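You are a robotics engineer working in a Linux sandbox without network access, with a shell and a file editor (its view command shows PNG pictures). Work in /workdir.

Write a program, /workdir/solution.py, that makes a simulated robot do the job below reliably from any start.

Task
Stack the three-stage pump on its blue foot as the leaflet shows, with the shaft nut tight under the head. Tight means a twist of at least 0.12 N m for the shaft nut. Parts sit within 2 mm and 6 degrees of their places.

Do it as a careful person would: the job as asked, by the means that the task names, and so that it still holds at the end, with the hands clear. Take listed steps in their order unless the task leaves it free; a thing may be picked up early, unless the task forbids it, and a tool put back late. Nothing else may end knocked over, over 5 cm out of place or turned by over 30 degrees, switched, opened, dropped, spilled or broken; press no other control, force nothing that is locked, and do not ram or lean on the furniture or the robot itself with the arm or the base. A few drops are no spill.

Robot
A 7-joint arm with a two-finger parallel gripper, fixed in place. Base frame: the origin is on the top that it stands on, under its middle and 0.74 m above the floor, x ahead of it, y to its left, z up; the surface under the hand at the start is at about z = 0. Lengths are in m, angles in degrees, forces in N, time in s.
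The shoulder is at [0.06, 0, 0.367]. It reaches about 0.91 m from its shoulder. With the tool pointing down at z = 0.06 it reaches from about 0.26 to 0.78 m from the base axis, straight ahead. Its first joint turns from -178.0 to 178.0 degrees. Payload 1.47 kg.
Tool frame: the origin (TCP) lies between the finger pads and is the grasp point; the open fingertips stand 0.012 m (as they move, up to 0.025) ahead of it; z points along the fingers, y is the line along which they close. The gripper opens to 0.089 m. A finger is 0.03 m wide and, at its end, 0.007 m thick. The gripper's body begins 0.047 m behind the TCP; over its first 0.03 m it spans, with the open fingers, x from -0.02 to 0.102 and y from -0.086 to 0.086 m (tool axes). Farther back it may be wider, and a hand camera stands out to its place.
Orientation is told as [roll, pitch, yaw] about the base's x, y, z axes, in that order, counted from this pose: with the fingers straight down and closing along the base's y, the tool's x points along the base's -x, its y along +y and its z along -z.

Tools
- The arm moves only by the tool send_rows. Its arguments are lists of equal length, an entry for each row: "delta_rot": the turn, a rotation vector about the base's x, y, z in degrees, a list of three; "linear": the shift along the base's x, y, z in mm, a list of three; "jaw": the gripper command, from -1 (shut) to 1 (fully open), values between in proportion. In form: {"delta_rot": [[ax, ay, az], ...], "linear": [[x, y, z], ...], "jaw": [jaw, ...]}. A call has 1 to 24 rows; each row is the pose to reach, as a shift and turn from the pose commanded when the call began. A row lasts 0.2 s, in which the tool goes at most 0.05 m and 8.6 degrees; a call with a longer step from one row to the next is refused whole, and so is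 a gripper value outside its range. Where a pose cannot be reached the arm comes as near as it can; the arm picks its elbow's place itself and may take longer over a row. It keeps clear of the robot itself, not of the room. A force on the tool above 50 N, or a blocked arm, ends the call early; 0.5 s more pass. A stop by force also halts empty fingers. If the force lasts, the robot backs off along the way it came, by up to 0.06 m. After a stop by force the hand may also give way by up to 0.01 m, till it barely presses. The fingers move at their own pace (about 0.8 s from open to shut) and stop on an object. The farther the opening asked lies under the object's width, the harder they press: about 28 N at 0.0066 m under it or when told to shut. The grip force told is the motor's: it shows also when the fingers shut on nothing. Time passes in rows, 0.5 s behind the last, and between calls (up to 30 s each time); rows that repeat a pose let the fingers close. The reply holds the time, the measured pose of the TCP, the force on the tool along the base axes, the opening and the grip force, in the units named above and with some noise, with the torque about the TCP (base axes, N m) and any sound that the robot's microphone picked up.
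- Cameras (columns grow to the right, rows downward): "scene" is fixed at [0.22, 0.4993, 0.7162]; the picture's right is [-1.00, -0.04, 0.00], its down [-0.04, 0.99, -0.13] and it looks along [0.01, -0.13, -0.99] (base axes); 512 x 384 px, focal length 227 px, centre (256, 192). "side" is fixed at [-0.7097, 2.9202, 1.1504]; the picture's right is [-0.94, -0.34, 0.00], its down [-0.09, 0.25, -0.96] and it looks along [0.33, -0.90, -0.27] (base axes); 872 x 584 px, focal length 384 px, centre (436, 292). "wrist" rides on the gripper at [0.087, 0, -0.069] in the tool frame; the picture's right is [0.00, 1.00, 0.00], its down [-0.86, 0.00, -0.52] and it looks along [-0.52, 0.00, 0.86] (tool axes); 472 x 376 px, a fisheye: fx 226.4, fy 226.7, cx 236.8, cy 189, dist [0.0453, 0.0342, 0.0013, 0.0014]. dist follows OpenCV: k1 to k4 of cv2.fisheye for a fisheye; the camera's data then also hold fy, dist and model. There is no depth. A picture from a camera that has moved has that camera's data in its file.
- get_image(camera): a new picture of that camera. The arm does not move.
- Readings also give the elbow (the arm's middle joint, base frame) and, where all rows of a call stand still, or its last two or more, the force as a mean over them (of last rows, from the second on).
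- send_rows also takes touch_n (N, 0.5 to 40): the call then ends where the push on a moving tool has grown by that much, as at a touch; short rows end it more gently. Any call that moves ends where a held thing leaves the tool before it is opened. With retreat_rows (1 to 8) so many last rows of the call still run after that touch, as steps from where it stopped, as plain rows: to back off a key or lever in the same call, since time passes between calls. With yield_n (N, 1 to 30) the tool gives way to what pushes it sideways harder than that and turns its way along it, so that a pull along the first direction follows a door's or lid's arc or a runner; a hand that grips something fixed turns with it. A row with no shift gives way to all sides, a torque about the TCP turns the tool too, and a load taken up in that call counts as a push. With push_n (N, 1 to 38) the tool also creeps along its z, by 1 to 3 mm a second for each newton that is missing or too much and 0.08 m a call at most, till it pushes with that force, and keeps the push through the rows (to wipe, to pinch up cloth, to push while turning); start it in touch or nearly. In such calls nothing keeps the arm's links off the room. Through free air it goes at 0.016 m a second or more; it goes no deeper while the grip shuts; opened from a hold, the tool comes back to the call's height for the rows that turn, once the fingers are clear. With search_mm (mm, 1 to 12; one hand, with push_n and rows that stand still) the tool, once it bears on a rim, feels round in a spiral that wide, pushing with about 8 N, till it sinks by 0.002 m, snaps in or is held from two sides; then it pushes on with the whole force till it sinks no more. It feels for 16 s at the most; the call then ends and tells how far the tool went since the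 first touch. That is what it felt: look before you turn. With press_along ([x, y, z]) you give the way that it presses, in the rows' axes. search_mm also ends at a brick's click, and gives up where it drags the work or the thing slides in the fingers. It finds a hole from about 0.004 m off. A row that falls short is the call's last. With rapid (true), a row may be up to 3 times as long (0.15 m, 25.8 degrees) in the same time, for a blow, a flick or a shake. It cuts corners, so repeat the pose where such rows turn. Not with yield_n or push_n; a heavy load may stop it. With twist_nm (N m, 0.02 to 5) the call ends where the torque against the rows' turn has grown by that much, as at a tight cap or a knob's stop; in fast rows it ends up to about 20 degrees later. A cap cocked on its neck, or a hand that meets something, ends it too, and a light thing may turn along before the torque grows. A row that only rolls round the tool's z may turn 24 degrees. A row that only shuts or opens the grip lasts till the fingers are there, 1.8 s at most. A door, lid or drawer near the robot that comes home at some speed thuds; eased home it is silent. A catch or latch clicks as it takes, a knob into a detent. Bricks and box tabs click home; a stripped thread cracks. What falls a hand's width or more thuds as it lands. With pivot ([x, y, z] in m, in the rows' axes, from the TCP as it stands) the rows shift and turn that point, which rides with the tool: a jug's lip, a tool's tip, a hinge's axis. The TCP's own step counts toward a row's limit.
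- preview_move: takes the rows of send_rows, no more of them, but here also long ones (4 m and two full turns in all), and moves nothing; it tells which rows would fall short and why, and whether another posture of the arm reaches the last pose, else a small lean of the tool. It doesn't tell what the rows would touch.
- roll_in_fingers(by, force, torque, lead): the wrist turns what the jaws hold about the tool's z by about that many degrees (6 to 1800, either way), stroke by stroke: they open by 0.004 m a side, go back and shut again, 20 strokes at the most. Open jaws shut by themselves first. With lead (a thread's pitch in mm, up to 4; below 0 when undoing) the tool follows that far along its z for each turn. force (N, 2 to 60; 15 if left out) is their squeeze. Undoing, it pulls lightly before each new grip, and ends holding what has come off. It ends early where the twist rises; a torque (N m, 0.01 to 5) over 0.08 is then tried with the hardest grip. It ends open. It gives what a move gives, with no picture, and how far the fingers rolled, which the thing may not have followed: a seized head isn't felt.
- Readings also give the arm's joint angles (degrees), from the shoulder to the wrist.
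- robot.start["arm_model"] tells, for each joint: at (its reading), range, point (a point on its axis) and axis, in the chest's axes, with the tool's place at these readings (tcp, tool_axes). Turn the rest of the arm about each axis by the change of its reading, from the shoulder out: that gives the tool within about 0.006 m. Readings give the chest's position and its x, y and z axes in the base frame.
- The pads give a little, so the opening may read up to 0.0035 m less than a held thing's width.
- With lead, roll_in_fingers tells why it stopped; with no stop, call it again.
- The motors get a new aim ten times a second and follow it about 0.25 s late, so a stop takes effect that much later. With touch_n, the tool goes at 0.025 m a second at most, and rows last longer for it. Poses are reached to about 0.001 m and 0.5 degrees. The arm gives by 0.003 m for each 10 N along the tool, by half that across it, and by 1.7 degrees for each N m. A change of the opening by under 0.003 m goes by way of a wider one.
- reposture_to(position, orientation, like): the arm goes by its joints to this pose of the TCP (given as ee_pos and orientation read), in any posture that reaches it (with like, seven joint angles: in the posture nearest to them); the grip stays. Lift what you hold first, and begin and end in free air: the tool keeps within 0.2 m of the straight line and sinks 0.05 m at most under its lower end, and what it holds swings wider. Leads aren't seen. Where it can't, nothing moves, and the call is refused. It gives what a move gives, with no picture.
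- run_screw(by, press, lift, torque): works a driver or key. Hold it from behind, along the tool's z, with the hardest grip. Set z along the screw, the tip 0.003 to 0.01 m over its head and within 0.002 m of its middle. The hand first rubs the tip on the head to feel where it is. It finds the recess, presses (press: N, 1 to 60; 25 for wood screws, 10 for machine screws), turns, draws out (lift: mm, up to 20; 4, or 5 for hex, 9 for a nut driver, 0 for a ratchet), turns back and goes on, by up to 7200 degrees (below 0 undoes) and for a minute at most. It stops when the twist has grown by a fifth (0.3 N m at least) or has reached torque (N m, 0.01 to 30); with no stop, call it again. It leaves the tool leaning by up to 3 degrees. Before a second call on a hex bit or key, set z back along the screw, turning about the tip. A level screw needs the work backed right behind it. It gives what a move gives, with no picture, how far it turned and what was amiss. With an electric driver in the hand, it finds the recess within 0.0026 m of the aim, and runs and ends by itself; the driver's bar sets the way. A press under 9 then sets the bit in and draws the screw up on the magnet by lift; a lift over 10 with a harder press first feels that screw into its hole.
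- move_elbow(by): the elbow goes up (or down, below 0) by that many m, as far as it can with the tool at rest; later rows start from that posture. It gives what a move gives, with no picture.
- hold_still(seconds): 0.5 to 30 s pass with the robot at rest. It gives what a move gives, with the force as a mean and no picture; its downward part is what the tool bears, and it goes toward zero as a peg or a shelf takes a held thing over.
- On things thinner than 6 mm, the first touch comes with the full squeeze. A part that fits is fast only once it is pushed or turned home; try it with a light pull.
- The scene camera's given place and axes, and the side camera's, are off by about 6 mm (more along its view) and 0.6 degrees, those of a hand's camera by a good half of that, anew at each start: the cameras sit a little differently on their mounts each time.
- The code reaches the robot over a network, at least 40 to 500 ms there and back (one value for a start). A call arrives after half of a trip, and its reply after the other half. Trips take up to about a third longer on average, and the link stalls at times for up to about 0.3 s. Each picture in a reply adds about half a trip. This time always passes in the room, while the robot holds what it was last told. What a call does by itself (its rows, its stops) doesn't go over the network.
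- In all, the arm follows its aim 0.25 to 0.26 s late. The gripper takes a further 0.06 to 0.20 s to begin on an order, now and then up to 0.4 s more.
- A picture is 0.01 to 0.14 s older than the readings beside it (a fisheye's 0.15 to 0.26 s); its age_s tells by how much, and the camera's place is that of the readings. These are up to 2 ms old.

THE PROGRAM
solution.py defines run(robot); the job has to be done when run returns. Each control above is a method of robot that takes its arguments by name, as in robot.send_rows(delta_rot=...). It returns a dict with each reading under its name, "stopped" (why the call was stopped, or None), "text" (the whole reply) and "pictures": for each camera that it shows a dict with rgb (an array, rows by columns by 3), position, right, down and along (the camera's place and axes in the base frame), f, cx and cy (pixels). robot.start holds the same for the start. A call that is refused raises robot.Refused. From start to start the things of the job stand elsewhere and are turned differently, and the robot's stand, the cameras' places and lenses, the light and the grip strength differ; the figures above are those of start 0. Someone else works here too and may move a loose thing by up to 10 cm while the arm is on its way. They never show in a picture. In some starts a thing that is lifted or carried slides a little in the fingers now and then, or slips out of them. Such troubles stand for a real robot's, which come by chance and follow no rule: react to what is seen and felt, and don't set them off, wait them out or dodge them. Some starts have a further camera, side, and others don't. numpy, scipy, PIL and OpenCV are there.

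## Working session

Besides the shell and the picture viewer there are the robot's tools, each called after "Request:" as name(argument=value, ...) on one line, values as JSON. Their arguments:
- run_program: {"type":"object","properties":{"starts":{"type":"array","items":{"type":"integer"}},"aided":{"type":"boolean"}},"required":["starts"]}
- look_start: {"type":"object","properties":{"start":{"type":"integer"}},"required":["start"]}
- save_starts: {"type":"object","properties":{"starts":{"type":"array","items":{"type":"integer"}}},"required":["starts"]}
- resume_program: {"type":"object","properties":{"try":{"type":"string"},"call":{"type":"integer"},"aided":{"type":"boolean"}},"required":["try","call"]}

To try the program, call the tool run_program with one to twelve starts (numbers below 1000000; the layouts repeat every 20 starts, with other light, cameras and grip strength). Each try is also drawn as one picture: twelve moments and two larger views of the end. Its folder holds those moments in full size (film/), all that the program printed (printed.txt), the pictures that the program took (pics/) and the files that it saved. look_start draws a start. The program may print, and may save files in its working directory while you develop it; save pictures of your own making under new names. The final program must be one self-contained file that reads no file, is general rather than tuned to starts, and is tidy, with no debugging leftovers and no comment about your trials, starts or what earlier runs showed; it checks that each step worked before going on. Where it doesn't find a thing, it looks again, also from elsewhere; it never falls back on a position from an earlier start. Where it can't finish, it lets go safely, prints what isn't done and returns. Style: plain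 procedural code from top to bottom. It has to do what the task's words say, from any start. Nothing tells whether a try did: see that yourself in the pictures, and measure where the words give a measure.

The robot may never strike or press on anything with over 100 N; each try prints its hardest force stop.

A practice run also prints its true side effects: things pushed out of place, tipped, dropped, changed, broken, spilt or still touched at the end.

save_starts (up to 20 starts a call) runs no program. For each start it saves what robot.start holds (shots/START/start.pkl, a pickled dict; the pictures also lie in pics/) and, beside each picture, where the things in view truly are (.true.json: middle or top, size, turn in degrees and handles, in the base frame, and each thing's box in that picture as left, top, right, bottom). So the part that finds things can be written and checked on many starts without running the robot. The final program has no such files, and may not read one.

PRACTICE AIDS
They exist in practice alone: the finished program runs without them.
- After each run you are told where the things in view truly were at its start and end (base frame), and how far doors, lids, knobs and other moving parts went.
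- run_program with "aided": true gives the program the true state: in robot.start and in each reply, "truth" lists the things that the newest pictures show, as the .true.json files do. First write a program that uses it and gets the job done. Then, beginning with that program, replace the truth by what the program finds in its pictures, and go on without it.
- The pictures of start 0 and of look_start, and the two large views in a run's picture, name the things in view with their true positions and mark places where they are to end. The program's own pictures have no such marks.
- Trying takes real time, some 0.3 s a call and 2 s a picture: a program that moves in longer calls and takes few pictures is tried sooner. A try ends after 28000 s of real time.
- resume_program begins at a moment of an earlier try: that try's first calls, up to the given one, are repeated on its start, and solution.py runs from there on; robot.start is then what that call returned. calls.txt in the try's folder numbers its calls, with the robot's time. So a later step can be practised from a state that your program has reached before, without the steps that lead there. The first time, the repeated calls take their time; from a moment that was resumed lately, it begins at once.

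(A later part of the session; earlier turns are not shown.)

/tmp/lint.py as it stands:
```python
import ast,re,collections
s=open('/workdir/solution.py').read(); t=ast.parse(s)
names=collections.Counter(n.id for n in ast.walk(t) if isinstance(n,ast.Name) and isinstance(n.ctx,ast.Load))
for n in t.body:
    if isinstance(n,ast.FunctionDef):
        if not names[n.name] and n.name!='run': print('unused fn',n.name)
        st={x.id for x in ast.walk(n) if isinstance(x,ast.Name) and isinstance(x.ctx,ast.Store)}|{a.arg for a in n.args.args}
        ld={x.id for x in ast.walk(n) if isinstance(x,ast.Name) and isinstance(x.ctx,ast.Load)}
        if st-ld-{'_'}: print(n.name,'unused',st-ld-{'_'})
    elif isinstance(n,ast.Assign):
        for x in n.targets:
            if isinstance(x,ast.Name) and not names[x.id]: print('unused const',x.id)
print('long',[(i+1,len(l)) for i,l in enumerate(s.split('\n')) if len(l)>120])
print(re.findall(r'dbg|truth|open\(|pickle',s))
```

Request:
run_program(starts=[957,960,962,963,968,971,972,974,975,979], aided=false)

```text
start 957: the program ran to its end; ended at 873 s after 506 calls; force stops 0; side effects: none; picture: runs/071_start957/film.png
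truly, at the start (base frame, m): shaft spacer middle [0.303, -0.127, 0.008], turned -134.0 degrees; stage chamber middle [0.361, 0.113, 0.019], turned 14.0 degrees; stage impeller middle [0.597, -0.034, 0.008], turned 177.0 degrees; shaft spacer middle [0.37, -0.194, 0.008], turned 85.0 degrees; stage chamber middle [0.239, 0.322, 0.019], turned 114.0 degrees; stage impeller middle [0.225, -0.188, 0.008], turned -93.0 degrees; shaft spacer middle [0.267, 0.012, 0.008], turned -111.0 degrees; stage chamber middle [0.225, 0.167, 0.019], turned -45.0 degrees; stage impeller middle [0.707, -0.105, 0.008], turned 67.0 degrees; pump head middle [0.749, -0.265, 0.019], turned -52.0 degrees; shaft nut middle [0.531, -0.085, 0.008], turned -93.0 degrees
truly, at the end (base frame, m): stage chamber middle [0.435, -0.038, 0.047], turned 2.0 degrees; stage chamber middle [0.435, -0.038, 0.079], turned 62.0 degrees; stage impeller middle [0.435, -0.039, 0.111], turned -167.0 degrees; stage chamber middle [0.435, -0.038, 0.111], turned -52.0 degrees; pump head middle [0.435, -0.038, 0.143], turned 8.0 degrees; shaft nut middle [0.435, -0.039, 0.126], turned -72.0 degrees

start 960: the program ran to its end; ended at 993 s after 563 calls; force stops 0; side effects: none; picture: runs/071_start960/film.png
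truly, at the start (base frame, m): shaft spacer middle [0.441, 0.343, 0.008], turned -147.0 degrees; stage chamber middle [0.149, 0.392, 0.019], turned -137.0 degrees; stage impeller middle [0.484, 0.272, 0.008], turned 98.0 degrees; shaft spacer middle [0.348, 0.634, 0.008], turned 90.0 degrees; stage chamber middle [0.475, 0.578, 0.019], turned 128.0 degrees; stage impeller middle [0.278, -0.054, 0.008], turned -73.0 degrees; shaft spacer middle [0.404, 0.4, 0.008], turned 31.0 degrees; stage chamber middle [0.31, 0.408, 0.019], turned -153.0 degrees; stage impeller middle [0.457, 0.152, 0.008], turned -159.0 degrees; pump head middle [0.192, 0.127, 0.019], turned 67.0 degrees; shaft nut middle [0.362, -0.077, 0.008], turned -78.0 degrees; leaflet middle [0.648, 0.286, 0.133], turned -92.0 degrees
truly, at the end (base frame, m): stage chamber middle [0.33, 0.265, 0.079], turned 158.0 degrees; stage impeller middle [0.33, 0.265, 0.047], turned 148.0 degrees; stage chamber middle [0.33, 0.265, 0.111], turned 89.0 degrees; stage impeller middle [0.33, 0.265, 0.111], turned -34.0 degrees; stage chamber middle [0.33, 0.265, 0.047], turned 166.0 degrees; pump head middle [0.33, 0.265, 0.143], turned 10.0 degrees; shaft nut middle [0.33, 0.265, 0.126], turned -80.0 degrees; leaflet middle [0.648, 0.286, 0.133], turned -92.0 degrees

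start 962: the program ran to its end; ended at 868 s after 511 calls; force stops 0; side effects: none; picture: runs/071_start962/film.png
truly, at the start (base frame, m): shaft spacer middle [0.466, 0.015, 0.008], turned 20.0 degrees; stage chamber middle [0.49, 0.115, 0.019], turned -42.0 degrees; stage impeller middle [0.42, -0.275, 0.008], turned -76.0 degrees; shaft spacer middle [0.419, 0.048, 0.008], turned 122.0 degrees; stage chamber middle [0.417, 0.238, 0.019], turned 31.0 degrees; stage impeller middle [0.65, 0.009, 0.008], turned 1.0 degrees; shaft spacer middle [0.609, 0.091, 0.008], turned 30.0 degrees; stage chamber middle [0.284, -0.115, 0.019], turned 161.0 degrees; stage impeller middle [0.715, -0.102, 0.008], turned -149.0 degrees; pump head middle [0.6, -0.427, 0.019], turned 94.0 degrees; shaft nut middle [0.546, -0.261, 0.008], turned -98.0 degrees
truly, at the end (base frame, m): stage chamber middle [0.541, -0.074, 0.047], turned -65.0 degrees; stage chamber middle [0.54, -0.074, 0.079], turned -10.0 degrees; stage chamber middle [0.541, -0.074, 0.111], turned -124.0 degrees; stage impeller middle [0.541, -0.074, 0.111], turned -166.0 degrees; pump head middle [0.541, -0.075, 0.143], turned 121.0 degrees; shaft nut middle [0.541, -0.074, 0.126], turned -130.0 degrees; leaflet middle [0.728, 0.177, 0.133], turned -47.0 degrees

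start 963: the program ran to its end; ended at 865 s after 501 calls; force stops 0; side effects: none; picture: runs/071_start963/film.png
truly, at the start (base frame, m): shaft spacer middle [0.591, 0.16, 0.008], turned -77.0 degrees; stage chamber middle [0.275, 0.346, 0.019], turned -54.0 degrees; stage impeller middle [0.487, 0.141, 0.008], turned -153.0 degrees; shaft spacer middle [0.274, 0.498, 0.008], turned -169.0 degrees; stage chamber middle [0.079, 0.307, 0.019], turned 125.0 degrees; stage impeller middle [0.449, 0.46, 0.008], turned 82.0 degrees; shaft spacer middle [0.727, 0.257, 0.008], turned 118.0 degrees; stage chamber middle [0.306, 0.108, 0.019], turned 109.0 degrees; stage impeller middle [0.65, 0.289, 0.008], turned -90.0 degrees; pump head middle [0.748, 0.436, 0.019], turned 118.0 degrees; shaft nut middle [0.613, 0.216, 0.008], turned 147.0 degrees
truly, at the end (base frame, m): stage chamber middle [0.435, 0.33, 0.047], turned -72.0 degrees; stage chamber middle [0.436, 0.33, 0.079], turned 35.0 degrees; stage chamber middle [0.436, 0.33, 0.111], turned -172.0 degrees; stage impeller middle [0.435, 0.33, 0.111], turned -62.0 degrees; pump head middle [0.436, 0.33, 0.143], turned 126.0 degrees; shaft nut middle [0.435, 0.33, 0.126], turned 159.0 degrees; leaflet middle [0.498, 0.633, 0.133], turned -2.0 degrees

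start 968: the program ran to its end; ended at 963 s after 538 calls; force stops 0; side effects: none; picture: runs/071_start968/film.png
truly, at the start (base frame, m): shaft spacer middle [0.482, 0.427, 0.008], turned 89.0 degrees; stage chamber middle [0.297, 0.41, 0.019], turned 103.0 degrees; stage impeller middle [0.416, 0.138, 0.008], turned -34.0 degrees; shaft spacer middle [0.673, 0.284, 0.008], turned -1.0 degrees; stage chamber middle [0.172, 0.454, 0.019], turned -84.0 degrees; stage impeller middle [0.596, 0.222, 0.008], turned -176.0 degrees; shaft spacer middle [0.692, 0.161, 0.008], turned -29.0 degrees; stage chamber middle [0.172, 0.195, 0.019], turned 67.0 degrees; stage impeller middle [0.766, 0.265, 0.008], turned 171.0 degrees; pump head middle [0.768, 0.432, 0.019], turned -24.0 degrees; shaft nut middle [0.558, 0.374, 0.008], turned 129.0 degrees
truly, at the end (base frame, m): stage chamber middle [0.435, 0.33, 0.047], turned 81.0 degrees; stage chamber middle [0.436, 0.33, 0.079], turned -119.0 degrees; stage chamber middle [0.436, 0.329, 0.111], turned -22.0 degrees; stage impeller middle [0.435, 0.33, 0.111], turned 180.0 degrees; pump head middle [0.435, 0.329, 0.143], turned -15.0 degrees; shaft nut middle [0.435, 0.33, 0.126], turned 100.0 degrees; leaflet middle [0.512, 0.635, 0.133], turned -5.0 degrees

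start 971: the program ran to its end; ended at 884 s after 538 calls; force stops 0; side effects: none; picture: runs/071_start971/film.png
truly, at the start (base frame, m): shaft spacer middle [0.235, -0.046, 0.008], turned -4.0 degrees; stage chamber middle [0.461, 0.132, 0.019], turned -163.0 degrees; stage impeller middle [0.594, 0.06, 0.008], turned 63.0 degrees; shaft spacer middle [0.385, 0.064, 0.008], turned 150.0 degrees; stage chamber middle [0.224, 0.181, 0.019], turned 85.0 degrees; stage impeller middle [0.614, -0.125, 0.008], turned -87.0 degrees; shaft spacer middle [0.526, -0.308, 0.008], turned 139.0 degrees; stage chamber middle [0.333, -0.017, 0.019], turned -59.0 degrees; stage impeller middle [0.726, -0.226, 0.008], turned -78.0 degrees; pump head middle [0.559, -0.399, 0.019], turned -62.0 degrees; shaft nut middle [0.446, -0.15, 0.008], turned -128.0 degrees
truly, at the end (base frame, m): stage chamber middle [0.506, -0.039, 0.047], turned 173.0 degrees; stage chamber middle [0.506, -0.039, 0.111], turned -42.0 degrees; stage chamber middle [0.506, -0.039, 0.079], turned -118.0 degrees; stage impeller middle [0.506, -0.039, 0.111], turned -47.0 degrees; pump head middle [0.505, -0.039, 0.143], turned -28.0 degrees; shaft nut middle [0.506, -0.039, 0.126], turned -131.0 degrees; leaflet middle [0.744, 0.16, 0.133], turned -40.0 degrees

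start 972: the program ran to its end; ended at 1000 s after 497 calls; force stops 0; side effects: none; picture: runs/071_start972/film.png
truly, at the start (base frame, m): shaft spacer middle [0.357, 0.112, 0.008], turned 92.0 degrees; stage chamber middle [0.242, 0.455, 0.019], turned -179.0 degrees; stage impeller middle [0.501, 0.47, 0.008], turned -92.0 degrees; shaft spacer middle [0.37, 0.206, 0.008], turned 31.0 degrees; stage chamber middle [0.104, 0.437, 0.019], turned 147.0 degrees; stage impeller middle [0.759, 0.391, 0.008], turned 95.0 degrees; shaft spacer middle [0.204, 0.164, 0.008], turned 114.0 degrees; stage chamber middle [0.108, 0.251, 0.019], turned 27.0 degrees; stage impeller middle [0.626, 0.347, 0.008], turned 133.0 degrees; pump head middle [0.785, 0.24, 0.019], turned -137.0 degrees; shaft nut middle [0.249, 0.369, 0.008], turned -79.0 degrees
truly, at the end (base frame, m): stage chamber middle [0.385, 0.33, 0.047], turned 155.0 degrees; stage chamber middle [0.385, 0.329, 0.079], turned 106.0 degrees; stage impeller middle [0.385, 0.33, 0.111], turned 117.0 degrees; stage chamber middle [0.385, 0.33, 0.111], turned 68.0 degrees; pump head middle [0.386, 0.329, 0.143], turned -103.0 degrees; shaft nut middle [0.385, 0.33, 0.126], turned -142.0 degrees; leaflet middle [0.41, 0.641, 0.133], turned -2.0 degrees

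start 974: the program ran to its end; ended at 871 s after 495 calls; force stops 0; side effects: none; picture: runs/071_start974/film.png
truly, at the start (base frame, m): shaft spacer middle [0.193, -0.192, 0.008], turned -83.0 degrees; stage chamber middle [0.465, 0.018, 0.019], turned 75.0 degrees; stage impeller middle [0.606, -0.083, 0.008], turned -114.0 degrees; shaft spacer middle [0.347, -0.101, 0.008], turned 129.0 degrees; stage chamber middle [0.193, 0.103, 0.019], turned 162.0 degrees; stage impeller middle [0.765, -0.363, 0.008], turned -45.0 degrees; shaft spacer middle [0.306, -0.225, 0.008], turned -133.0 degrees; stage chamber middle [0.242, -0.046, 0.019], turned -15.0 degrees; stage impeller middle [0.747, -0.19, 0.008], turned 106.0 degrees; pump head middle [0.652, -0.435, 0.019], turned -13.0 degrees; shaft nut middle [0.552, -0.394, 0.008], turned 22.0 degrees
truly, at the end (base frame, m): stage chamber middle [0.47, -0.145, 0.047], turned 53.0 degrees; stage chamber middle [0.471, -0.145, 0.111], turned 15.0 degrees; stage impeller middle [0.47, -0.145, 0.111], turned -47.0 degrees; stage chamber middle [0.471, -0.145, 0.079], turned 68.0 degrees; pump head middle [0.471, -0.146, 0.143], turned 4.0 degrees; shaft nut middle [0.47, -0.145, 0.126], turned 37.0 degrees; leaflet middle [0.651, 0.106, 0.133], turned -46.0 degrees

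start 975: the program ran to its end; ended at 905 s after 514 calls; force stops 0; side effects: none; picture: runs/071_start975/film.png
truly, at the start (base frame, m): shaft spacer middle [0.288, 0.285, 0.008], turned 0.0 degrees; stage chamber middle [0.215, 0.385, 0.019], turned 111.0 degrees; stage impeller middle [0.342, 0.456, 0.008], turned -177.0 degrees; shaft spacer middle [0.454, 0.229, 0.008], turned 141.0 degrees; stage chamber middle [0.278, 0.109, 0.019], turned -31.0 degrees; stage impeller middle [0.59, 0.387, 0.008], turned -150.0 degrees; stage chamber middle [0.185, 0.243, 0.019], turned 5.0 degrees; stage impeller middle [0.557, 0.085, 0.008], turned 42.0 degrees; pump head middle [0.736, 0.355, 0.019], turned -113.0 degrees; leaflet middle [0.344, 0.629, 0.133], turned 0.0 degrees
truly, at the end (base frame, m): stage chamber middle [0.385, 0.33, 0.047], turned 87.0 degrees; stage chamber middle [0.386, 0.33, 0.111], turned -87.0 degrees; stage chamber middle [0.385, 0.33, 0.079], turned -74.0 degrees; stage impeller middle [0.385, 0.33, 0.111], turned 57.0 degrees; pump head middle [0.386, 0.33, 0.143], turned -96.0 degrees; shaft nut middle [0.385, 0.33, 0.126], turned 94.0 degrees; leaflet middle [0.344, 0.629, 0.133], turned 0.0 degrees

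start 979: the program ran to its end; ended at 904 s after 524 calls; force stops 0; side effects: none; picture: runs/071_start979/film.png
truly, at the start (base frame, m): shaft spacer middle [0.555, -0.166, 0.008], turned -138.0 degrees; stage chamber middle [0.392, -0.126, 0.019], turned 157.0 degrees; stage impeller middle [0.399, -0.48, 0.008], turned 1.0 degrees; shaft spacer middle [0.26, -0.226, 0.008], turned -155.0 degrees; stage chamber middle [0.402, 0.023, 0.019], turned 65.0 degrees; stage impeller middle [0.299, -0.698, 0.008], turned -94.0 degrees; shaft spacer middle [0.366, -0.574, 0.008], turned -45.0 degrees; stage chamber middle [0.193, -0.103, 0.019], turned -69.0 degrees; stage impeller middle [0.146, -0.412, 0.008], turned -117.0 degrees; pump head middle [0.176, -0.579, 0.019], turned -161.0 degrees; shaft nut middle [0.48, -0.381, 0.008], turned 71.0 degrees; leaflet middle [0.64, -0.417, 0.133], turned -89.0 degrees
truly, at the end (base frame, m): stage chamber middle [0.33, -0.335, 0.047], turned 157.0 degrees; stage chamber middle [0.33, -0.336, 0.079], turned 42.0 degrees; stage impeller middle [0.33, -0.335, 0.111], turned -92.0 degrees; stage chamber middle [0.33, -0.336, 0.111], turned 5.0 degrees; pump head middle [0.33, -0.336, 0.143], turned -132.0 degrees; shaft nut middle [0.33, -0.335, 0.126], turned 4.0 degrees
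```

```bash
cd /workdir; cmp solution.py runs/071_start957/solution.py && echo "solution.py is the tried version"; python3 /tmp/lint.py; wc -c runs/071_start*/printed.txt | tail -11; grep -n -i -E "trial|earlier|start [0-9]|practice" solution.py
```

```text
solution.py is the tried version
long []
[]
0 runs/071_start957/printed.txt
0 runs/071_start960/printed.txt
0 runs/071_start962/printed.txt
0 runs/071_start963/printed.txt
0 runs/071_start968/printed.txt
0 runs/071_start971/printed.txt
0 runs/071_start972/printed.txt
0 runs/071_start974/printed.txt
0 runs/071_start975/printed.txt
0 runs/071_start979/printed.txt
0 total
```

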